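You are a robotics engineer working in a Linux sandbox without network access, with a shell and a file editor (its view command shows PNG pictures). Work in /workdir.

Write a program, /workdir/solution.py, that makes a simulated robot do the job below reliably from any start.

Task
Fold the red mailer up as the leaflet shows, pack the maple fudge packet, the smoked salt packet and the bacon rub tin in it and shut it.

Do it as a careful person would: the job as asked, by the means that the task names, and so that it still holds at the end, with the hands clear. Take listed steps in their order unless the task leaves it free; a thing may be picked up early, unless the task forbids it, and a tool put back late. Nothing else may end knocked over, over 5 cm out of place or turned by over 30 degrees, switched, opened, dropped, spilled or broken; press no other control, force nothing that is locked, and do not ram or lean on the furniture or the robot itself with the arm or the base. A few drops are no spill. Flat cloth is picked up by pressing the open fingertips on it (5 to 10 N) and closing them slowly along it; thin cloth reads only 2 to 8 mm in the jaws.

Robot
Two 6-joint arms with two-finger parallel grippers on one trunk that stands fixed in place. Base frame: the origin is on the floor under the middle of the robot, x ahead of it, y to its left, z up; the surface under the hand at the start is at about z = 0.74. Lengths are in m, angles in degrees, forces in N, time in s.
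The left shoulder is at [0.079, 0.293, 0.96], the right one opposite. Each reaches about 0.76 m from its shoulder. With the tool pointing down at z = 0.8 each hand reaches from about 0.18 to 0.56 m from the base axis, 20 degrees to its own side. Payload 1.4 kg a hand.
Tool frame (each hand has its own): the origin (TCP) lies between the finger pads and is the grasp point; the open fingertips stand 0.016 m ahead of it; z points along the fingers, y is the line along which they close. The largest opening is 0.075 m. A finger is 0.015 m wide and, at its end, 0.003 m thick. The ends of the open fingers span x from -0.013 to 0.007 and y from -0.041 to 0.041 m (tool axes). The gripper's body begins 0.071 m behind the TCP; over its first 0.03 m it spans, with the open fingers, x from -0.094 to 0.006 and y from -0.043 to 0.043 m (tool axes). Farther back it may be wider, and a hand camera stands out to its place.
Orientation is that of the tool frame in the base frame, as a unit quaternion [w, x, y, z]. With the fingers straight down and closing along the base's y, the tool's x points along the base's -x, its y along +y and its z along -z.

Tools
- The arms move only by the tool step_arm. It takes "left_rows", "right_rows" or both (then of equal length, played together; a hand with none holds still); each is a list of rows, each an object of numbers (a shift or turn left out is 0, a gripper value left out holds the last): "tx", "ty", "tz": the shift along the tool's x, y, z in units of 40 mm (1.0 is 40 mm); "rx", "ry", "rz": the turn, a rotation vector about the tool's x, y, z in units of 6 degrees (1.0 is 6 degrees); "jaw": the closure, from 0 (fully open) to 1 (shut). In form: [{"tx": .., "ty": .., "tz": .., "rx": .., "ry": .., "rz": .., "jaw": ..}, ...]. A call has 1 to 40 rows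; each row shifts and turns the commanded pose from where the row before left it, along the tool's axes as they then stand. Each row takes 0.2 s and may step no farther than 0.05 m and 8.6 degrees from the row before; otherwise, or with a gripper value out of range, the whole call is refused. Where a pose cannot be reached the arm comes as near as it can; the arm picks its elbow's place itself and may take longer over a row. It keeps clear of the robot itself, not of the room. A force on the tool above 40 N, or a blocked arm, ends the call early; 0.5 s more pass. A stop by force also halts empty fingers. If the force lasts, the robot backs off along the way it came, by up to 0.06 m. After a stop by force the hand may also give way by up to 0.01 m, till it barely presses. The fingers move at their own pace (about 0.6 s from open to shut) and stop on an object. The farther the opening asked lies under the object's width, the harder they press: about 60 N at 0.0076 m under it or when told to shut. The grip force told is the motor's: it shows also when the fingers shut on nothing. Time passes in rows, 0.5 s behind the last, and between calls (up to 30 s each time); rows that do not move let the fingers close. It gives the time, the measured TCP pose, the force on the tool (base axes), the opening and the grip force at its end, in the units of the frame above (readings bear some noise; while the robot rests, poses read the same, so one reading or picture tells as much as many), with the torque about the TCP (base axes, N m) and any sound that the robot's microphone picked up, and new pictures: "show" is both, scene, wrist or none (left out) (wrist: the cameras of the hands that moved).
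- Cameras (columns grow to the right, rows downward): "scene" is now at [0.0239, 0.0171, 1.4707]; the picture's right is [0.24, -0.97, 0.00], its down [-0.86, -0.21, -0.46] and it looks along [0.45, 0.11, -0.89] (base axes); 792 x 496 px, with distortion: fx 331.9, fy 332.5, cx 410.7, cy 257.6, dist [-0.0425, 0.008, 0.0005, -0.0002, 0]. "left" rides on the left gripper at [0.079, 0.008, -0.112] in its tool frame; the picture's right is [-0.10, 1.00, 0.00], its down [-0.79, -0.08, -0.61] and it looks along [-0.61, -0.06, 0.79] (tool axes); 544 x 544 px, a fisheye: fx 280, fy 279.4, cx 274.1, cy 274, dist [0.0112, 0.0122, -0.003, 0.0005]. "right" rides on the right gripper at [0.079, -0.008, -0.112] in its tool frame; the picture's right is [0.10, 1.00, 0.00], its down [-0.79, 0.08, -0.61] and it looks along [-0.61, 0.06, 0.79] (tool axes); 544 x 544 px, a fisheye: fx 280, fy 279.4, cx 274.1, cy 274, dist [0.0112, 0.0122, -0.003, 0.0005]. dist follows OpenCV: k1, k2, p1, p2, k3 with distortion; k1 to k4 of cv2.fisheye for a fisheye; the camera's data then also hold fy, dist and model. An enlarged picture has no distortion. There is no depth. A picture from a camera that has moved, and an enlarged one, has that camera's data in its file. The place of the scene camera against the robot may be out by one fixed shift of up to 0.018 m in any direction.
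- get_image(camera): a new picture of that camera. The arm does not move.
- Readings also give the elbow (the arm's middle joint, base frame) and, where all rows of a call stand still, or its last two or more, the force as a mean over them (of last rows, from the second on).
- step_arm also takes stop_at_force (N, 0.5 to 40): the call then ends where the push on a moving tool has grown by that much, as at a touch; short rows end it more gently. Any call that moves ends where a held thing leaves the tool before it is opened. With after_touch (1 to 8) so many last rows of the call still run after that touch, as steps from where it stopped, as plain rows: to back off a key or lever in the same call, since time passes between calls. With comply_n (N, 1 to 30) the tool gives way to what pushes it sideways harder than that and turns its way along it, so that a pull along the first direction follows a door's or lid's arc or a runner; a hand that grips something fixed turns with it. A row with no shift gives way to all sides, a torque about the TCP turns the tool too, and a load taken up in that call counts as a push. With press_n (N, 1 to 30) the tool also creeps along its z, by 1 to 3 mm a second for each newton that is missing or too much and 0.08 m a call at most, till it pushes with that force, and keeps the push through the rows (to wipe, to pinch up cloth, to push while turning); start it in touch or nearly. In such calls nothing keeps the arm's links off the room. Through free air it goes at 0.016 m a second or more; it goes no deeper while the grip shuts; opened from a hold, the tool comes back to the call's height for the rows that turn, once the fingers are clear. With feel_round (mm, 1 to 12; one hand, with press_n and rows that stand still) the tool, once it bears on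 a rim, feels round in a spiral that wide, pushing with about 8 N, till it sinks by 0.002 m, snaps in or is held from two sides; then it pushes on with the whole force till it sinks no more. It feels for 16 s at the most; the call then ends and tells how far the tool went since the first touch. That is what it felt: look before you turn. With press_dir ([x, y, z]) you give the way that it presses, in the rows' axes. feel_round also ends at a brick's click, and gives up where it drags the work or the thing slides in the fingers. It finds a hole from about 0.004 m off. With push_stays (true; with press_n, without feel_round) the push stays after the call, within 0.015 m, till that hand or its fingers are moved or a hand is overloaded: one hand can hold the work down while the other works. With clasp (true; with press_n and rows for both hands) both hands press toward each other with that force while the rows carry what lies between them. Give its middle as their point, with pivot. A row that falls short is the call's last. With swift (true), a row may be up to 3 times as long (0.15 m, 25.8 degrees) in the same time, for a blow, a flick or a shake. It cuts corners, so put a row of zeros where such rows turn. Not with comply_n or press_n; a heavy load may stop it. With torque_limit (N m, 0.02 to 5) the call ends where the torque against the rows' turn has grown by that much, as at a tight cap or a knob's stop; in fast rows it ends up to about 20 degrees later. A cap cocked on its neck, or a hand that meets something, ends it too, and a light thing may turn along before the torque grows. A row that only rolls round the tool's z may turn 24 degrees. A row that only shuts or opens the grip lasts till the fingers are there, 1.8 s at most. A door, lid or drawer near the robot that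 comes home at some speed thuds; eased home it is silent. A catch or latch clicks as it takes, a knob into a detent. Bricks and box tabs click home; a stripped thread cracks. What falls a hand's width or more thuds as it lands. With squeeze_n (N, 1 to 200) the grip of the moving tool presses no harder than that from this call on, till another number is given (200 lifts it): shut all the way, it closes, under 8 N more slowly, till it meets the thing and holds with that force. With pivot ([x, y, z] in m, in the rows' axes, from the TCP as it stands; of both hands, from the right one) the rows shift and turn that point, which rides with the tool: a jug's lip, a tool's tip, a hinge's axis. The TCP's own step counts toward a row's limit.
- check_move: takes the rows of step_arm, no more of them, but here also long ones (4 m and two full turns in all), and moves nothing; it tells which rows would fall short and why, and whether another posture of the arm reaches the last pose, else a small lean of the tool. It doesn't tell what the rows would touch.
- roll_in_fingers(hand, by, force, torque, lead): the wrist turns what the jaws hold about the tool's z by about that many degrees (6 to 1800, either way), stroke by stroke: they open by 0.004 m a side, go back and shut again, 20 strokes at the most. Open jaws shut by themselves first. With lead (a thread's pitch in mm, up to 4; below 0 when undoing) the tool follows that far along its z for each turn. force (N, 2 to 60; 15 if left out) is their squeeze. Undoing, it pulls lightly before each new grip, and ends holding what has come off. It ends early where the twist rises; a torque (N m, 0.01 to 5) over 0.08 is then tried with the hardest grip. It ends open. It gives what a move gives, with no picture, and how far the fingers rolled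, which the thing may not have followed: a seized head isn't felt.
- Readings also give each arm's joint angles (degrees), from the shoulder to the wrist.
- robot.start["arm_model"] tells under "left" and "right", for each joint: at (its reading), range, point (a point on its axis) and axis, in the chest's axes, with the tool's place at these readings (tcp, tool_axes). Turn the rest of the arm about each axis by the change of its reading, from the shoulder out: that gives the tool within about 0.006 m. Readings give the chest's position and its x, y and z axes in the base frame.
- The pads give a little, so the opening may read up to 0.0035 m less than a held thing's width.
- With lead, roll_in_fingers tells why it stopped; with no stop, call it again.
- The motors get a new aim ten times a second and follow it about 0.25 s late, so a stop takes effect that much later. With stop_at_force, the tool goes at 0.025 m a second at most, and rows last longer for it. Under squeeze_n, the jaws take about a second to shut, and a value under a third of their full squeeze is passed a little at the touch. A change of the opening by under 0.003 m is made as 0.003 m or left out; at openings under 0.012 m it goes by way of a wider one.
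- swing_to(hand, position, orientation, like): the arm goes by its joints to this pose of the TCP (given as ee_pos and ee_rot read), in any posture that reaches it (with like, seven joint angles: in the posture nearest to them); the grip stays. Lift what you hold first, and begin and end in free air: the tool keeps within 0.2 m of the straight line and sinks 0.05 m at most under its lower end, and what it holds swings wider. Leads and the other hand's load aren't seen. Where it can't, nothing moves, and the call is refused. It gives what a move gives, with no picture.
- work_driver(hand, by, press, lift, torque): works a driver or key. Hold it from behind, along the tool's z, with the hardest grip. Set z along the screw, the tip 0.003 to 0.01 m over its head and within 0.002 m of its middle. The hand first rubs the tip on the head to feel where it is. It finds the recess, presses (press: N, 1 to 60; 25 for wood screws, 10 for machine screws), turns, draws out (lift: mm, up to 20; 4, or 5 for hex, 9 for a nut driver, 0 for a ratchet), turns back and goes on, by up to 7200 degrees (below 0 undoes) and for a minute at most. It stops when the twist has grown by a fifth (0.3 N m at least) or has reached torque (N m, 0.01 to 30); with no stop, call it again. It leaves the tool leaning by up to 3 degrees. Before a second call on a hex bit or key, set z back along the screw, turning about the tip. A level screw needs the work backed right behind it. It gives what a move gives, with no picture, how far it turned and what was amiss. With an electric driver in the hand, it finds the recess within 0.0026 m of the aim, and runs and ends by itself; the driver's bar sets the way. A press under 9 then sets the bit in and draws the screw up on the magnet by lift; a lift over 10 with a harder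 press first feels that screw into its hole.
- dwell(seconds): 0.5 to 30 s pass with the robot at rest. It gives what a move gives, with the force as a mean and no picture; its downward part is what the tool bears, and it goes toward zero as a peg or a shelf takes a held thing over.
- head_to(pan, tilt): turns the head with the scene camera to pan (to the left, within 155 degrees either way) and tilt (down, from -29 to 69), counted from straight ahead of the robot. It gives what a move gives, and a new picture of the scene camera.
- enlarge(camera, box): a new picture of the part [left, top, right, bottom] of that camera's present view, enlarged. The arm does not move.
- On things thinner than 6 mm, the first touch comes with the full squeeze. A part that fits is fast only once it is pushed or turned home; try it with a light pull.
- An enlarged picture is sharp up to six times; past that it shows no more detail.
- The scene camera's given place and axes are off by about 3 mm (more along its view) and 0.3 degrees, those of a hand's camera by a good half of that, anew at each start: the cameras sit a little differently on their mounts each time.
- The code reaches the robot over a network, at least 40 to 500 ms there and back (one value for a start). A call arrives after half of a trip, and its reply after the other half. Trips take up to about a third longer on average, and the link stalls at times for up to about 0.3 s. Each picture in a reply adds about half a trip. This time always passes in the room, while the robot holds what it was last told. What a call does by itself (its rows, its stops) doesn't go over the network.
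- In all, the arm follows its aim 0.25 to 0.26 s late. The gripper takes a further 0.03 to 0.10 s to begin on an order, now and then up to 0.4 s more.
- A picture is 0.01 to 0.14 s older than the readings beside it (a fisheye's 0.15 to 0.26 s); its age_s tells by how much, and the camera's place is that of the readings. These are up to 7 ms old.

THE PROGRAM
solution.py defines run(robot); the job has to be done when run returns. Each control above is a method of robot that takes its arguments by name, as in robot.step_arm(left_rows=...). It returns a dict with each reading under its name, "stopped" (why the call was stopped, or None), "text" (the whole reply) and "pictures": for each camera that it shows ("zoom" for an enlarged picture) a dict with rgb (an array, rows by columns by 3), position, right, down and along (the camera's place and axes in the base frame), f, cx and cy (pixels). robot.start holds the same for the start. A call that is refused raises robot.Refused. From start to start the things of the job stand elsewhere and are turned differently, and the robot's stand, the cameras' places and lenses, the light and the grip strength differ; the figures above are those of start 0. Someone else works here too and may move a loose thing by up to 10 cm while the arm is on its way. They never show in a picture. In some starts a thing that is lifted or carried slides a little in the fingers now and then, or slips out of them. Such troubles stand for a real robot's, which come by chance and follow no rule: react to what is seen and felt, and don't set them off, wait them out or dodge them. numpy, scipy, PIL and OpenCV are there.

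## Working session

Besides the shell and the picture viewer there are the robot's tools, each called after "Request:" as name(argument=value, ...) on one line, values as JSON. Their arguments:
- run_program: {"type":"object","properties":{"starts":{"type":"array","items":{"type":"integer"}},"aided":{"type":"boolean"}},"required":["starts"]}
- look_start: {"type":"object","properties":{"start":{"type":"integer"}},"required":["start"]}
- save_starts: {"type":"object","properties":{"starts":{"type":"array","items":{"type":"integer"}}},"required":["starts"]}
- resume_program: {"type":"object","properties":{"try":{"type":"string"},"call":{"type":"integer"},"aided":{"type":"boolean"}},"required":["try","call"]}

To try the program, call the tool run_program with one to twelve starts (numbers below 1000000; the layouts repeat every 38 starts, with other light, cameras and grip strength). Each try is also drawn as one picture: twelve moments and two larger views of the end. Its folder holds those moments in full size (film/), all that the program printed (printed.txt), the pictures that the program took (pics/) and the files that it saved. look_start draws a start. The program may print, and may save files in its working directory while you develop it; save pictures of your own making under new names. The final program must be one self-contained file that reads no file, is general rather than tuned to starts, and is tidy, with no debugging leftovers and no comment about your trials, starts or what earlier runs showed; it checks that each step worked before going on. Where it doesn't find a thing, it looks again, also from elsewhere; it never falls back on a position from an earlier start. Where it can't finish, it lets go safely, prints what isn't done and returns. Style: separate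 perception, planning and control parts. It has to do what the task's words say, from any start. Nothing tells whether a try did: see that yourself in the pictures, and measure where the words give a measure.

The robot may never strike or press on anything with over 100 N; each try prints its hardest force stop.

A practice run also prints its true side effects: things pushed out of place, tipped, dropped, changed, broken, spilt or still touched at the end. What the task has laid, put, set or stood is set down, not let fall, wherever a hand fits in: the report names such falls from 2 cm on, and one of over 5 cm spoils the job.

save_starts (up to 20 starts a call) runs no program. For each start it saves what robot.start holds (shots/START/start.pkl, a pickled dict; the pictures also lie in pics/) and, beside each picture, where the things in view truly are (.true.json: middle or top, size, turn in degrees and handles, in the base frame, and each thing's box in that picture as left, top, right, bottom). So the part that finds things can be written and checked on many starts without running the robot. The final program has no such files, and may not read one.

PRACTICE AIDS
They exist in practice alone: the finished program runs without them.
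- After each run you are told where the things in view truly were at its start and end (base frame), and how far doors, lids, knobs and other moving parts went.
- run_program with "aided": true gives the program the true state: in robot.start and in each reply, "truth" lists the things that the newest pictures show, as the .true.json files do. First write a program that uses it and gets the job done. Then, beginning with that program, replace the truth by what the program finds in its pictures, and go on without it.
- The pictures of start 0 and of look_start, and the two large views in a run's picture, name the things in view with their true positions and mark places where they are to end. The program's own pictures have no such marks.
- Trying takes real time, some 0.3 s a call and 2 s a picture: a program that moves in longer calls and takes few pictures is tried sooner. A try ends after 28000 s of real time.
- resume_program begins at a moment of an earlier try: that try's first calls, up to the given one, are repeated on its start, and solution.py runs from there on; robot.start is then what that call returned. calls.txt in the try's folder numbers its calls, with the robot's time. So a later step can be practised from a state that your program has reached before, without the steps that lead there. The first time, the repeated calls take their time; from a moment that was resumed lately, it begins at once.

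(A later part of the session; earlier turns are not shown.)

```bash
        for side in (LEFT, RIGHT):
            self.body.travel(SIDE_NAME[side], [Hands.resting_way(side)])
        for pan in (0, 25, -25):
            self.robot.head_to(pan=pan, tilt=62)
            if self.sight.find_mailer(anywhere=True):
                return self.sight.map_table()
        raise Failure("the mailer was not found")

    def find_items(self, items):
        """Look for the items from the head, and for any that is missing from the hands."""
        hands, sight = self.hands, self.sight
        hands.stand_by(*(side for side in (LEFT, RIGHT) if side != hands.holder))
        picture = sight.picture("scene")
        missing = [item for item in items if not sight.find_item(item, picture)]
        for (x, y), side in itertools.product(((330, 380), (440, 200)), (LEFT, RIGHT)):
            if missing:
                hands.let_go()
                hands.travel(side, Way(Pose((x, -side * y, 220), turn(Z, -90) @ stance(side, 0, 15, -90)), width=OPEN), WORLD)
                picture = sight.picture(SIDE_NAME[side])
                missing = [item for item in missing if not sight.find_item(item, picture)]
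                hands.stand_by(side)
        if missing:
            raise Setback(f"the {missing[0].name} was not found")

    # ---------------------------------------------------------------- moving things about

    def move_aside(self, item, zone):
        """Put an item down outside the zone, where it is easy to take."""
        hands, here = self.hands, self.sight.items[item]
        hands.let_go()
        plan = parking(hands.room(item), self.sight, item, zone)
        if plan is None:
            shift = vec(430, np.sign(here.p[1]) * 330, 0) - here.p
            return hands.drag(here.p + Item.HEIGHT * Z, shift * min(1.0, 90 / norm(shift)))
        grasp, place = plan
        self.say(f"park {item.name} {here.p} {here.yaw:.0f} -> {place.p} {place.yaw:.0f}")  #dev
        hands.pick_up(item, grasp)
        hands.set_down(item, grasp, place, 40, 24)

    def clear(self, zone, later_zone=()):
        """Take the items out of a zone, to places that are outside the later zone too."""
        distances = BENCH.distances(BENCH.mask(zone))

        def in_the_way():
            places = self.sight.items
            return [item for item in ITEMS if distances[BENCH.cells(places[item](item.outline))].min() < 14]

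        def is_clear():
            self.find_items(ITEMS)
            return not in_the_way()

        self.achieve("clear the table", is_clear, lambda: self.move_aside(in_the_way()[0], [*zone, *later_zone]), 9)

    def flat_place(self):
        return working_place(self.sight.table, -112, FLAT_ZONE)

    def box_place(self):
        return working_place(self.sight.table, -90, BOX_ZONE)

    def make_room(self, goal):
        """Clear the items off the mailer's way to a place."""
        flat, box = self.flat_place(), self.box_place()
        zones = [box(polygon) for polygon in BOX_ZONE]
        if self.angle("back wall") < 60:
            self.clear(zones + [flat(polygon) for polygon in FLAT_ZONE]
                       + swept(route(self.sight.table, self.tracker.place, goal)))
        else:
            self.clear(zones + [self.tracker.place(polygon) for polygon in BOX_ZONE])

    def shift_mailer(self, goal, last_grip):
        """Slide the mailer by its front wall to a place. It ends held with the last grip."""
        hands = self.hands
        for _ in range(6):
            self.make_room(goal)
            grip, places = farthest_carry(self.body.arms, route(self.sight.table, self.tracker.place, goal), last_grip)
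            hands.pinch(grip)
            if norm(self.tracker.place.p - places[0].p) < 30:
                ways = [slack(grip.pinch(90), 6 * Z).seen_from(place) for place in places]
                self.tracker.expect_place(places[len(places) // 2], 40, 15)
                hands.move(grip.side, ways + [grip.pinch(90).seen_from(places[-1])], WORLD, step=16, swing=4, rest=2)
                self.tracker.expect_place(places[-1], 6, 3)
                self.say(f"carried {grip.side} {grip.x} {len(places)} to {places[-1].p} {places[-1].yaw:.0f}")  #dev
                if grip is last_grip and norm(places[-1].twist_to(goal)) < 1e-3:
                    return self.sight.measure()
            hands.let_go()
            self.sight.measure("front wall")
        raise Setback("the mailer could not be brought to its place")

    # ---------------------------------------------------------------- front and back wall

    def raise_front_wall(self):
        """Work the flat front wall up with one hand, in bites that each take a deeper hold of it."""
        hands, roll, down, forward = self.hands, 28, 23, 7
        self.make_room(self.flat_place())
        grip, ease = biting_grip(self.body.arms, self.tracker.place)
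        self.say(f"bite grip {grip.side} {grip.x} ease {ease:.0f}")  #dev
        if ease < 5:
            middle = self.tracker.place(BLANK_MIDDLE.p + CARD * Z)
            return hands.drag(middle, 55 * unit(self.flat_place()(BLANK_MIDDLE.p + CARD * Z) - middle))
        side = grip.side
        hands.come_to(side, slack(grip.bite(0), 90 * Z, OPEN))
        for _ in range(6):
            hands.move(side, [slack(grip.bite(0), (25 + self.angle("front wall") / 2) * Z, OPEN)], rest=2)
            self.sight.look(SIDE_NAME[side])
            first = self.angle("front wall")
            self.say(f"bite {first:.1f}")  #dev
            if first > 45:
                break
            span = 66 * cos(first)
            hands.move(side, [slack(grip.bite(0), 6 * Z), grip.bite(0), grip.bite(0, OPEN, down, 0, -2)], step=8, rest=2)
            hands.move(side, [grip.bite(0, span + 2, down, forward, -1, span - 8)], rest=4, squeeze_n=18)
            hands.move(side, [grip.bite(angle, span, down, forward * (1 - angle / 40), min(5.5, 2 * angle))
                              for angle in (1, 2, 3.5, 6, 9, 13, 18, 23, roll)])
            climb = grip.climb(first, roll, 14) if first > 5 else []
            if climb:
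                hands.move(side, climb, rest=2, squeeze_n=200)
            self.body.wait(3)
            hands.move(side, [slack(way, width=min(way.width + 30, OPEN)) for way in climb[::-2]]
                       + [grip.bite(angle, width=OPEN) for angle in (24, 12, 2)], step=20, rest=0, squeeze_n=200)
            self.tracker.expect_angle("front wall", float(np.interp(first, [0, 10, 21], [10, 25, 62])), 9)
        hands.withdraw(side, 50 * Z)
        hands.stand_by(side)

    def crease_front_wall(self):
        """Bend the front wall well past upright, so that it stays up."""
        grip = self.MAIN_GRIP
        self.hands.move(RIGHT, [grip.pinch(angle, 6) for angle in steps(90, 146, 8)], rest=2)
        self.note("overbent")  #dev
        self.body.wait(8)
        self.hands.move(RIGHT, [grip.pinch(angle, 3) for angle in (130, 115, 100, 90)], swing=7, rest=2)
        self.sight.measure()

    def start_back_wall(self):
        """Tip the bottom up by the front wall, while the other hand holds the back wall down."""
        hands, grip = self.hands, self.MAIN_GRIP
        self.shift_mailer(self.flat_place(), grip)
        self.crease_front_wall()
        hands.press(LEFT, (-66, 74), stance(LEFT, 30, 0, 0), 19)

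        def tipped(angle, lift):
            way = grip.pinch(90 - angle / 6, -lift)
            return way.seen_from(Pose.hinged(PANELS["back wall"].hinge, -X, angle))

        hands.move(RIGHT, [tipped(angle, 3) for angle in steps(0, 34, 6)], rest=2)
        self.note("tipped")  #dev
        self.body.wait(6)
        hands.move(RIGHT, [tipped(angle, 0) for angle in (24, 12)], rest=0)
        hands.withdraw(LEFT, 50 * Z, 60 * Z - 50 * X)
        self.tracker.expect_angle("back wall", 12, 5)
        hands.let_go()
        hands.stand_by(LEFT)

    def lift_back_wall(self):
        """Wedge a finger under the lid's wing and lift it, while the other hand holds the bottom."""
        hands, last = self.hands, 86
        hands.press(LEFT, (-45, -4), stance(LEFT, 15, 15, 0), 18)
        self.sight.measure()

        def way(angle):
            R = stance(RIGHT, *between({13: (54, 0, -90), 30: (58, -5, -90), 60: (58, -20, -90)}, angle))
            return push("right lid wing", {"back wall": angle}, (118, 186), R, crease="back wall")

        floor = standing_on(vec(118, 188, 1), way(0).pose.R)
        hands.come_to(RIGHT, Way(floor.shifted(50 * X + 50 * Z), width=0))
        hands.move(RIGHT, [Way(floor.shifted(45 * X + 10 * Z)), Way(floor.shifted(35 * X + 2 * Z)), Way(floor, -2 * X)]
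                   + [way(angle) for angle in steps(16, last, 7)], step=9, rest=2)
        self.note("lifted")  #dev
        self.body.wait(6)
        hands.move(RIGHT, [slack(way(angle)) for angle in steps(last, 42, 15)], step=16, rest=0)
        hands.withdraw(RIGHT, 50 * X, 80 * Z + 20 * X)
        hands.withdraw(LEFT, 80 * Z, 40 * Z - 80 * X)
        self.tracker.expect_angle("back wall", 42, 8)
        self.tracker.expect_angle("right lid wing", 10, 6)
        hands.stand_by(RIGHT, LEFT)

    def crease_back_wall(self):
        """Push the lid over till the back wall is well past upright, while the other hand holds a side."""
        hands, last = self.hands, 156
        hands.press(LEFT, (-200, 10), stance(LEFT, 20, 15, -70), 22)

        def way(angle):
            x, y, *lean = between({70: (64, 250, 55, 0), 86: (45, 245, 45, -10), 100: (25, 206, 35, -15),
                                   118: (25, 172, 25, -15), 130: (25, 135, 20, -12), 140: (25, 108, 20, -10)}, angle)
            name = "tuck flap" if y > 229 else "lid" if y > 119 else "back wall"
            return push(name, {"back wall": angle}, (x, y), stance(RIGHT, *lean, -90), crease="back wall")

        first = self.angle("back wall")
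        begin = slack(way(first), -14 * unit(way(first).force), 0)
        hands.travel(RIGHT, slack(begin, 50 * X + 10 * Z))
        hands.move(RIGHT, [begin] + [way(angle) for angle in steps(first, last, 4)], step=12, rest=2)
        self.note("pushed")  #dev
        self.body.wait(8)
        hands.move(RIGHT, [slack(way(angle)) for angle in steps(last, 78, 12)], step=18, rest=0)
        hands.withdraw(RIGHT, 50 * Z + 30 * X)
        hands.withdraw(LEFT, 90 * Z)
        for name, angle in (("back wall", 86), ("front wall", 75), ("lid", 5), ("left back ear", -12), ("right back ear", -12)):
            self.tracker.expect_angle(name, angle, 7)
        hands.stand_by(RIGHT, LEFT)

    def fold_front_wall(self):
        self.achieve("raise the front wall", lambda: self.measured("front wall") > 42, self.raise_front_wall, 6)

    def fold_back_wall(self):
        def act():
            angle = self.angle("back wall")
            step = self.start_back_wall if angle < 7 else self.lift_back_wall if angle < 30 else self.crease_back_wall
            step()

        self.achieve("raise the back wall", lambda: self.measured("back wall", "front wall") > 74, act, 8)

    # ---------------------------------------------------------------- ears and sides

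    def hold_for(self, side):
        """Have the mailer at its place, with the other hand holding it while this side is worked on."""
        grip, goal = self.HOLDING_GRIPS[-side], self.box_place()
        if self.hands.grip != grip:
            self.hands.let_go()
            self.sight.measure("front wall")
            twist = self.tracker.place.twist_to(goal)
            if norm(twist[:3]) > 22 or np.degrees(norm(twist[3:])) > 6:
                self.shift_mailer(goal, grip)
            else:
                self.make_room(goal)
        self.hands.pinch(grip, 10)

    def swing_ear(self, side, wall):
        hands, name = self.hands, part(side, f"{wall} ear")
        self.hold_for(side)
        flat = wall == "back" and self.angle(name) < 40
        stances, last = EAR_STANCES["back, flat" if flat else wall], 102 if flat else 156

        def way(angle):
            return ear_way(side, wall, stances, self.tracker.angles, angle)

        def clear_of_ear(angle):
            return slack(way(angle), -12 * unit(way(angle).force), 0)

        aside, first = side * 45 * X if wall == "back" else side * 15 * X + 50 * Z, self.angle(name)
        hands.come_to(side, slack(clear_of_ear(first), aside + 30 * Z))
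        hands.move(side, [slack(clear_of_ear(first), aside), clear_of_ear(first)]
                   + [way(angle) for angle in steps(first, last, 10)], step=10, rest=2)
        self.body.wait(3)
        rest = 0.58 * last
        hands.move(side, [slack(way(angle)) for angle in steps(last, rest - 15, 20)], step=16, rest=0)
        hands.withdraw(side, side * 45 * X + 10 * Z, side * 15 * X + 50 * Z)
        self.tracker.expect_angle(name, rest, 8)
        self.tracker.expect_angle("back wall", self.angle("back wall"), 5)

    def fold_ears(self, side):
        for wall in ("back", "front"):
            name = part(side, f"{wall} ear")
            self.achieve(f"turn the {name} in", lambda: self.measured(name) > 80, lambda: self.swing_ear(side, wall), 5)
        self.hands.stand_by(side)

    def right_back_wall(self, side):
        """Push the lid's wing from behind till the back wall stands upright."""
        def way(angle):
            return push(part(side, "lid wing"), {**self.tracker.angles, "back wall": angle}, (side * 118, 186),
                        stance(side, 50, 0, -90), crease="back wall", effort=0.2)

        self.hold_for(side)
        first = self.angle("back wall") - 8
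        self.hands.travel(side, slack(way(first), side * 50 * X, 0))
        self.hands.move(side, [way(angle) for angle in steps(first, 96, 6)], rest=3)
        self.hands.move(side, [slack(way(first + 4))], rest=0)
        self.hands.withdraw(side, side * 60 * X)
        self.tracker.expect_angle("back wall", 87, 4)

    def raise_outer_wall(self, side):
        """Tip the mailer so that a finger gets under the side's far end, and lift that upright."""
        hands, grip = self.hands, self.HOLDING_GRIPS[-side]
        floor = Way(standing_on(vec(side * 216, -8, 1.5), outer_wall_way(side, 0).pose.R), width=0)
        hands.come_to(side, slack(floor, side * 45 * X + 45 * Z))
        hands.move(-side, [grip.pinch(86).seen_from(Pose.hinged(-side * 230 * X, -side * Y, 5))], rest=2)
        hands.move(side, [slack(floor, side * 42 * X + 10 * Z), slack(floor, side * 28 * X), floor], step=9)
        hands.move(-side, [grip.pinch(86), grip.pinch(86, 15)], step=8)
        self.note("wedged")  #dev
        hands.move(side, [outer_wall_way(side, angle) for angle in steps(14, 90, 8)], rest=2)
        self.note("outer up")  #dev

    def roll_inner_wall(self, side):
        hands = self.hands
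        hands.move(side, [roll_way(side, 90, roll) for roll in steps(0, 100, 10)], step=9)
        self.note("half rolled")  #dev
        for roll in (115, 130, 145, 160, 175):
            hands.nudge(side, roll_way(side, 90, roll))
        self.note("rolled")  #dev
        for name, angle in (("outer wall", 90), ("wall top", 84), ("inner wall", 96), ("front ear", 90), ("back ear", 90)):
            self.tracker.expect_angle(part(side, name), angle, 2)

    def seat_tabs(self, side):
        """Squeeze the rolled wall together, and stroke its inner half down till the tabs click home."""
        hands, before = self.hands, self.body.clicks - self.tabs_home[side]
        for y in (-8, -16, 2):
            hands.nudge(side, seating_way(side, y, 16), rest=6, squeeze_n=40)
            hands.nudge(side, seating_way(side, y, 16), rest=3, squeeze_n=9)
            self.note(f"pinched {hands.arm(side).width:.1f}")  #dev
            for down in (10, 18, 26):
                hands.nudge(side, seating_way(side, y, 10, down), rest=2)
                self.tabs_home[side] = self.body.clicks - before
                if self.tabs_home[side] >= 2:
                    break
            self.note(f"down {down} {self.tabs_home[side]}")  #dev
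            hands.nudge(side, seating_way(side, y, 13), rest=0)
            hands.move(side, [seating_way(side, y, 16, width=18)], rest=2, squeeze_n=200)
            if self.tabs_home[side] >= 2:
                break
        hands.move(side, [seating_way(side, y, 16, width=44)], rest=2)
        hands.withdraw(side, 85 * Z - 35 * Y)

    def fold_side(self, side):
        def act():
            self.hold_for(side)
            if self.measured("back wall") < 84:
                self.right_back_wall(side)
            self.raise_outer_wall(side)
            self.roll_inner_wall(side)
            self.seat_tabs(side)
            self.hands.stand_by(side)

        self.achieve(f"fold the {SIDE_NAME[side]} side", lambda: self.tabs_home[side] >= 2, act, 1)
        self.hands.let_go()

    # ---------------------------------------------------------------- packing

    def lies_in_mailer(self, item):
        x, y, _ = self.tracker.place.inverse()(self.sight.items[item].p)
        return abs(x) < 85 and abs(y) < 50

    def put_in(self, item):
        hands, box = self.hands, self.tracker.place
        here, room, spot = self.sight.items[item], hands.room(item), SLOTS[item]
        eases = {grasp: min(room.grasp_ease(grasp, here), hands.arm(grasp.side).ease(
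            [grasp.way().seen_from(box @ packing_place(item, grasp, spot))])) for grasp in packing_grasps(item)}
        grasp = max(eases, key=eases.get)
        if eases[grasp] < 3:
            return self.move_aside(item, [box(rectangle(-170, 170, -130, 130))])
        hands.pick_up(item, grasp)
        place = packing_place(item, grasp, spot)
        hands.travel(grasp.side, slack(grasp.way().seen_from(place), 84 * Z), held=item)
        self.sight.look(SIDE_NAME[grasp.side])
        hands.set_down(item, grasp, self.tracker.place @ place, 84, 8)

    def pack(self):
        def is_in(item):
            self.find_items([item])
            self.sight.measure()
            self.say(f"{item.name} at {self.tracker.place.inverse()(self.sight.items[item].p)}")  #dev
            return self.lies_in_mailer(item)

        for item in SLOTS:
            self.achieve(f"pack the {item.name}", lambda: is_in(item), lambda: self.put_in(item), 7)

    # ---------------------------------------------------------------- the lid

    def swing_wing(self, side):
        hands, name, last = self.hands, part(side, "lid wing"), 160
        hands.hold_down(-side)

        def way(angle):
            return wing_way(side, self.tracker.angles, angle)

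        def clear_of_wing(angle):
            return slack(way(angle), -14 * unit(way(angle).force), 0)

        first = self.angle(name)
        hands.come_to(side, slack(clear_of_wing(first), side * 45 * X))
        hands.move(side, [clear_of_wing(first)] + [way(angle) for angle in steps(first, last, 10)], step=10, rest=2)
        self.note(f"{name} pushed from {first:.0f}")  #dev
        self.body.wait(4)
        rest = 0.6 * last
        hands.move(side, [slack(way(angle)) for angle in steps(last, rest - 15, 20)], step=16, rest=0)
        hands.withdraw(side, side * 45 * X + 20 * Z)
        self.tracker.expect_angle(name, rest, 8)
        self.tracker.expect_angle("lid", self.angle("lid"), 4)
        hands.stand_by(side)

    def bend_tuck(self, side):
        hands, last = self.hands, 78
        hands.hold_down(-side)

        def way(angle, width=None, back=0.0):
            return tuck_pinch(side, self.tracker.angles, angle, width, back)

        first = self.angle("tuck flap")
        hands.come_to(side, way(first, 50, 70))
        hands.move(side, [way(first, 50, 35), way(first)], rest=2)
        hands.move(side, [way(first, 0)], rest=3)
        if hands.arm(side).width < 1:
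            raise Setback("the tuck flap is not between the fingers")
        torque = X * PANELS["tuck flap"].torque
        hands.move(side, [Way(way(angle).pose, torque=torque) for angle in steps(first, last, 8)], rest=2)
        self.note("tuck bent")  #dev
        self.body.wait(5)
        rest = 0.52 * last
        hands.move(side, [way(angle) for angle in steps(last, rest, 12)] + [way(rest, 40)], rest=1)
        hands.move(side, [way(rest, back=60)], step=16, rest=0)
        self.tracker.expect_angle("tuck flap", rest, 8)
        self.tracker.expect_angle("lid", self.angle("lid"), 4)
        hands.stand_by(side)

    def shut_lid(self, side):
        hands = self.hands
        hands.hold_down(-side)
        lid, rest = self.angle("lid"), self.angle("tuck flap")

        def way(lid, tuck):
            return closing_way(side, self.tracker.angles, lid, tuck, rest)

        behind = vec(0, cos(lid + rest), sin(lid + rest))
        hands.come_to(side, slack(way(lid, rest), 15 * behind + 12 * Z + side * 110 * X))
        hands.move(side, [slack(way(lid, rest), 12 * behind), way(lid, rest)], step=10, rest=0)
        stages = {0: (lid, rest), 1: (12, rest + 14), 2: (22, 75), 3: (35, 96), 4: (48, 116), 5: (58, 118), 6: (67, 114)}
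        for k in range(6):
            hands.move(side, [way(*between(stages, at)) for at in np.linspace(k, k + 1, 5)[1:]], step=8, rest=2)
            self.note(f"closing {stages[k + 1]}")  #dev
        hands.nudge(side, lid_way(side, self.tracker.angles, 68), step=5, rest=2)
        hands.move(side, [lid_way(side, self.tracker.angles, angle, 1.5) for angle in steps(68, 90, 5)]
                   + [lid_way(side, self.tracker.angles, 90, 2.5)], step=8, rest=2)
        self.body.wait(8)
        for name in ("lid", "tuck flap"):
            self.tracker.expect_angle(name, 90, 3)
        hands.withdraw(side, 60 * Z)
        hands.stand_by(side)
        hands.let_go()

    def fold_flaps(self):
        for side in (LEFT, RIGHT):
            name = part(side, "lid wing")
            self.achieve(f"turn the {name} in", lambda: self.measured(name) > 88, lambda: self.swing_wing(side))
        self.achieve("bend the tuck flap", lambda: self.measured("tuck flap") > 28, lambda: self.bend_tuck(RIGHT))

    def shut(self):
        self.achieve("shut the lid", lambda: self.measured("lid") > 84, lambda: self.shut_lid(RIGHT), 1)


E
git mv 2>/dev/null; mkdir -p old; mv src/50_job.py old/50_job_v1.py
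python - <<'E'
p='src/40_paths.py';s=open(p).read()
a=s.index('def wall_top_way');b=s.index('def wing_way')
s=s[:a]+'''def seating_way(side, y, height, down=0.0, width=0.0):
    """The fingers lie on the two faces of a rolled wall."""
    return Way(standing_on(vec(side * 95, y, height), stance(side, 0, 27, -90)), -down * Z, width)


def wall_top_way(side):
    """The shut fingers stand on the top of a rolled wall."""
    R = stance(side, 35, 22, -90)
    heights = SHUT_FINGERS @ R[2]
    corner = SHUT_FINGERS[heights < heights.min() + 0.3].mean(0)
    return Way(Pose(vec(side * 95, -12, 66) - R @ corner, R), -18 * Z, 0)


'''+s[b:]
open(p,'w').write(s)
p='src/00_head.py';s=open(p).read()
s=s.rstrip()+'\n\n\nWORLD = Pose()\n\n\n';open(p,'w').write(s)
p='src/10_model.py';s=open(p).read()
s=s.replace('''vec(length / 2, width / 2, 0)

''','''vec(length / 2, width / 2, 0)

    def nearest_alike(self, place, other):
        """The same place, counted so that it is turned least against the other."""
        swing = 0 if self.round else (place.yaw - other.yaw + 90) % 180 - 90
        return Pose(place.p, turn(Z, other.yaw + swing))

''');open(p,'w').write(s)
p='src/20_control.py';s=open(p).read()
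a=s.index('    def travel(self, paths');b=s.index('    def wait(')
s=s[:a]+'''    def travel(self, hand, ways):
        """Take a hand through free air along its ways."""
        self._play({hand: self.arms[hand].rows_by_joints(ways, 35.0, 7.0)}, 2)
        self.arms[hand].learn_dead_bands()

'''+s[b:]
s=s.replace('''        rows = []
        for way in ways:
            first, last = self.goal_q, self.solve(way.pose)[0]
            shift = norm(way.pose.p - self.goal.p)
            count = int(max(shift / step, np.degrees(np.abs(last - first).max()) / swing)) + 1
            begin = len(rows)
            for share in np.arange(1, count + 1) / count:
                rows += self._rows_to(first + (last - first) * share, way.load)
            if way.width is not None:
                self._set_width(rows[begin], way.width, True)
        return rows
''','''        rows = []
        for way in ways:
            first, last = self.goal_q, self.solve(way.pose)[0]
            shift = norm(way.pose.p - self.goal.p)
            count = int(max(shift / step, np.degrees(np.abs(last - first).max()) / swing)) + 1
            for share in np.arange(1, count + 1) / count:
                rows += self._rows_to(first + (last - first) * share, way.load)
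        if ways[-1].width is not None:
            self._set_width(rows[0], ways[-1].width, True)
        return rows
''')
open(p,'w').write(s)
E
cat > devtail.py <<'E'
# ---------------------------------------------------------------- development harness
import os, sys, pickle, time, re, traceback, io
np.set_printoptions(precision=0, suppress=True, linewidth=200)
def variant(): return int(re.search(r'start(\d+)', os.path.basename(os.getcwd())).group(1)) // 38
def abbr(n): return ''.join(w[0] for w in n.split())
class Proxy:
    def __init__(s, robot):
        s._r, s.start, s.Refused, s.calls, s.truth, s.clock = robot, robot.start, robot.Refused, 0, {}, 0
        s._see(robot.start)
    def _see(s, r):
        s.clock = r.get('clock', s.clock)
        if 'left_width' in r: s.last = r
        if r.get('pictures'): s.fresh = set()
        for t in r.get('truth', []): s.truth[t['name'].replace('red mailer ', '')] = t; s.fresh.add(t['name'].replace('red mailer ', ''))
    fresh = set()
    def __getattr__(s, n):
        f = getattr(s._r, n)
        def g(**kw):
            s.calls += 1; r = f(**kw); s._see(r)
            for l in r['text'].split('\n'):
                if re.search('sound|heard|leant|click|thud', l): print('   TEXT', s.calls, l[:120])
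            if r.get('stopped'): print('   STOPPED', s.calls, where(), r['stopped'][:70], r['left_contact_force'], r['right_contact_force'])
            if n in ('get_image', 'enlarge') and JOB:
                J = JOB[0]; d = dict(list(r['pictures'].values())[0]); d['rgb'] = cv2.imencode('.jpg', d['rgb'], [1, 97, cv2.IMWRITE_JPEG_SAMPLING_FACTOR, 0x111111])[1]
                pickle.dump(dict(camera=kw['camera'], data=d, state=state_of(J), truth=dict(s.truth), fresh=s.fresh, where=where()), open(f'p{s.calls:03d}.pkl', 'wb'))
            return r
        return g
def where():
    return '>'.join(f'{f.name}' for f in traceback.extract_stack() if hasattr(Job, f.name) and f.name not in ('achieve', '__init__') or hasattr(Hands, f.name) and f.name != '__init__')[-60:]
JOB = []; MISSED = {}
def state_of(J):
    o = dict(state=J.tracker.state.copy(), cover=J.tracker.cover.copy(), arms={}, calls=J.robot.calls)
    for h, a in J.body.arms.items():
        o['arms'][h] = {k: ((v.p, v.R) if isinstance(v, Pose) else v) for k, v in vars(a).items() if k != 'chain'}
    o['items'] = {i.name: (p.p, p.R) for i, p in J.sight.items.items()}
    return o
def set_state(J, o):
    J.tracker.state, J.tracker.cover, J.robot.calls = o['state'], o['cover'], o['calls']
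    for h, a in J.body.arms.items():
        for k, v in o['arms'][h].items(): setattr(a, k, Pose(*v) if isinstance(v, tuple) else v)
    J.sight.items = {i: Pose(*o['items'][i.name]) for i in ITEMS if i.name in o['items']}
    J.sight.table = Table.__new__(Table); vars(J.sight.table).update(o['table']); J.tabs_home = o['tabs']
    J.hands.holder = o['holder']; J.hands.grip = J.HOLDING_GRIPS[o['holder']] if o['grip'] else None
def true_angles(J): return {n: t['now'] for n, t in J.robot.truth.items() if n in PANELS and 'now' in t}
SHOWN = {}
def say(J, tag): print(f'[{J.robot.calls} {J.robot.clock:.0f}s] {tag}')
def changes(J):
    o = []
    for n, v in sorted(true_angles(J).items(), key=lambda t: CREASES.index(t[0])):
        if abs(v - SHOWN.get(n, 0)) > 2.5: SHOWN[n] = v; o.append(f'{abbr(n)}={v:.0f}')
    m = J.robot.truth.get('red mailer')
    if m:
        now = vec(m['centre'][0] * 1000, m['centre'][1] * 1000, m['yaw'], m['tilt'])
        if np.abs(now - SHOWN.get('place', 0)).max() > 3.5: SHOWN['place'] = now; o.append(f'at{now}')
    return ' '.join(o)
def note(J, tag):
    if J.robot.truth and J.sight.overview and NOTES:
        J.sight.mailer_picture()
        if J.tracker.angles['right inner wall'] > 50 and J.tracker.angles['left inner wall'] > 50:
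            J.sight.close_up(J.tracker.place(np.array([[-70, -40, 90], [70, 30, 150.]])))
    P = J.tracker.place; s = ''
    for h, a in J.body.arms.items():
        e = P.R.T @ (a.pose.p - a.goal.p)
        if norm(e) > (13 if a.load[2] < -9 else 6): s += f' {h[0]}err{e}'
    say(J, f'  {tag}: {changes(J)}{s}')
Job.note, Job.say = note, say
_measure = Sight.measure
def measure(s, *creases):
    _measure(s, *creases); J = JOB[0]; T = true_angles(J)
    bad = [f'{abbr(n)}~{J.angle(n):.0f}' + (f'(TRUE {T[n]:.0f})' if n in J.robot.fresh and abs(J.angle(n) - T[n]) > 6 else '') for n in CREASES
           if n in creases or n in T and n in J.robot.fresh and abs(J.angle(n) - T[n]) > 9]
    c = changes(J)
    if bad or c: say(J, f'  measured {" ".join(bad)} | {c}')
Sight.measure = measure
_fit = Tracker.fit
def fit(s, p, *a):
    r = _fit(s, p, *a)
    if s.share < .6: print('   fit', JOB[0].robot.calls, p.camera, round(s.share, 2), where()[-30:])
    return r
Tracker.fit = fit
_solve = Arm.solve
def solve(s, pose, q=None):
    q, m = _solve(s, pose, q)
    if m > 3 and sys._getframe(1).f_code.co_name.startswith('rows') and MISSED.get(JOB[0].robot.calls, 0) + 10 < m + 9:
        MISSED[JOB[0].robot.calls] = m + 30; print('   MISS', s.name, round(m), pose.p.round(), np.degrees(q).round(), where()[-40:])
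    return q, m
Arm.solve = solve
def checkpoint(J, name):
    pickle.dump(dict(state_of(J), start={k: v for k, v in J.first.items() if k != 'pictures'}, overview=J.sight.overview.data, truth=J.robot.truth, table=vars(J.sight.table),
                     tabs=J.tabs_home, holder=J.hands.holder, grip=J.hands.grip is not None), open(f'c_{name}.pkl', 'wb'))
    print('===', name, 'call', J.robot.calls)
def run(robot):
    sys.stdout = open('log.txt', 'w', buffering=1); t0 = time.time()
    robot = Proxy(robot); stages = list(STAGES)
    if RESUME:
        o = pickle.load(open(f'/workdir/runs/{RESUME[0]}/c_{RESUME[1]}.pkl', 'rb')); robot.start = o['start']; robot.truth = o['truth']
    J = Job(robot); J.first = robot.start; JOB.append(J)
    if RESUME:
        set_state(J, o); J.sight.overview = Picture('scene', o['overview'])
        stages = stages[[n for n, f in stages].index(RESUME[1]) + 1:]
    try:
        for n, f in stages:
            f(J); checkpoint(J, n)
            if n == STOP: break
    except Failure as e: print('FAILURE', e)
    except Exception: traceback.print_exc(file=sys.stdout)
    note(J, f'end real {time.time() - t0:.0f} cpu {time.process_time():.0f}')
E
cat > stages.py <<'E'
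NOTES=True
STAGES=[('survey',Job.survey),('front',Job.fold_front_wall),('back',Job.fold_back_wall),('ears_r',lambda J:J.fold_ears(RIGHT)),('ears_l',lambda J:J.fold_ears(LEFT)),
 ('side_l',lambda J:J.fold_side(LEFT)),('side_r',lambda J:J.fold_side(RIGHT)),('pack',Job.pack),('flaps',Job.fold_flaps),('shut',Job.shut)]
E
sed -i 's/grep "checkpoint $2 "/grep "=== $2 "/' build.sh
cat > lg.sh <<'E'
#!/bin/bash
# lg.sh [N] [grep-out pattern]: logs of the last N runs
cd /workdir; for d in $(ls -d runs/* | tail -${1:-1}); do echo "#### $d"; grep -v '^    \|~~~' $d/log.txt | grep -Ev "${2:-^$}" | cut -c1-200; done; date
E
sed -i "s/^exec(open('\/workdir\/dev\/src\/40_paths.py').read())/&;exec(open('\/workdir\/dev\/src\/45_room.py').read())/" base.py
python - <<'E'
p='vd.py';s=open(p).read()
s=s.replace("    p=Picture(","    if o['data']['rgb'].ndim<3: o['data']['rgb']=cv2.imdecode(o['data']['rgb'],1)\n    p=Picture(");open(p,'w').write(s)
E
./build.sh - -; python -m pyflakes ../solution.py 2>/dev/null | head
```

```text
(no output)
```

```bash
cd /workdir; ls; ls dev dev/src; wc -l dev/src/*.py solution.py; cat dev/build.sh; cat dev/lg.sh
```

```text
__pycache__
backup
dev
pics
runs
shots
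solution.py
start0
view
dev:
base.py
bk.sh
build.sh
c1.py
c2.py
c3.py
c4.py
c5.py
c6.py
ctl0.py
d1.py
d2.py
d3.py
devtail.py
e1.py
e2.py
e3.py
f1.py
f2.py
fit0.py
g1.py
geo.py
geom.py
k1.py
k10.py
k11.py
k2.py
k3.py
k4.py
k5.py
k6.py
k7.py
k8.py
k9.py
lg.sh
lib0.py
mk0.sh
o1.txt
o2.txt
old
opt.py
rect.py
res.pkl
sheet.py
src
stages.py
summ.py
t1.py
t2.py
top.py
v1.py
v2.py
vd.py
x1.py
x2.py
x3.py
x4.py

dev/src:
00_head.py
10_model.py
20_control.py
30_vision.py
35_sight.py
40_paths.py
45_room.py
50_hands.py
60_job.py
   152 dev/src/00_head.py
   170 dev/src/10_model.py
   237 dev/src/20_control.py
   317 dev/src/30_vision.py
   276 dev/src/35_sight.py
   220 dev/src/40_paths.py
   178 dev/src/45_room.py
   164 dev/src/50_hands.py
   476 dev/src/60_job.py
  2302 solution.py
  4492 total
#!/bin/bash
# build.sh [RUN STAGE|- ] [STOP] : development build
cd /workdir/dev
{ cat src/*.py; cat devtail.py ${STAGEFILE:-stages.py}
if [ -n "$1" ] && [ "$1" != - ]; then echo "RESUME=('$1','$2')"; grep "=== $2 " ../runs/$1/log.txt >&2; else echo RESUME=None; fi; echo "STOP='$3'"; } > ../solution.py
python -m py_compile ../solution.py
#!/bin/bash
# lg.sh [N] [grep-out pattern]: logs of the last N runs
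cd /workdir; for d in $(ls -d runs/* | tail -${1:-1}); do echo "#### $d"; grep -v '^    \|~~~' $d/log.txt | grep -Ev "${2:-^$}" | cut -c1-200; done; date
```

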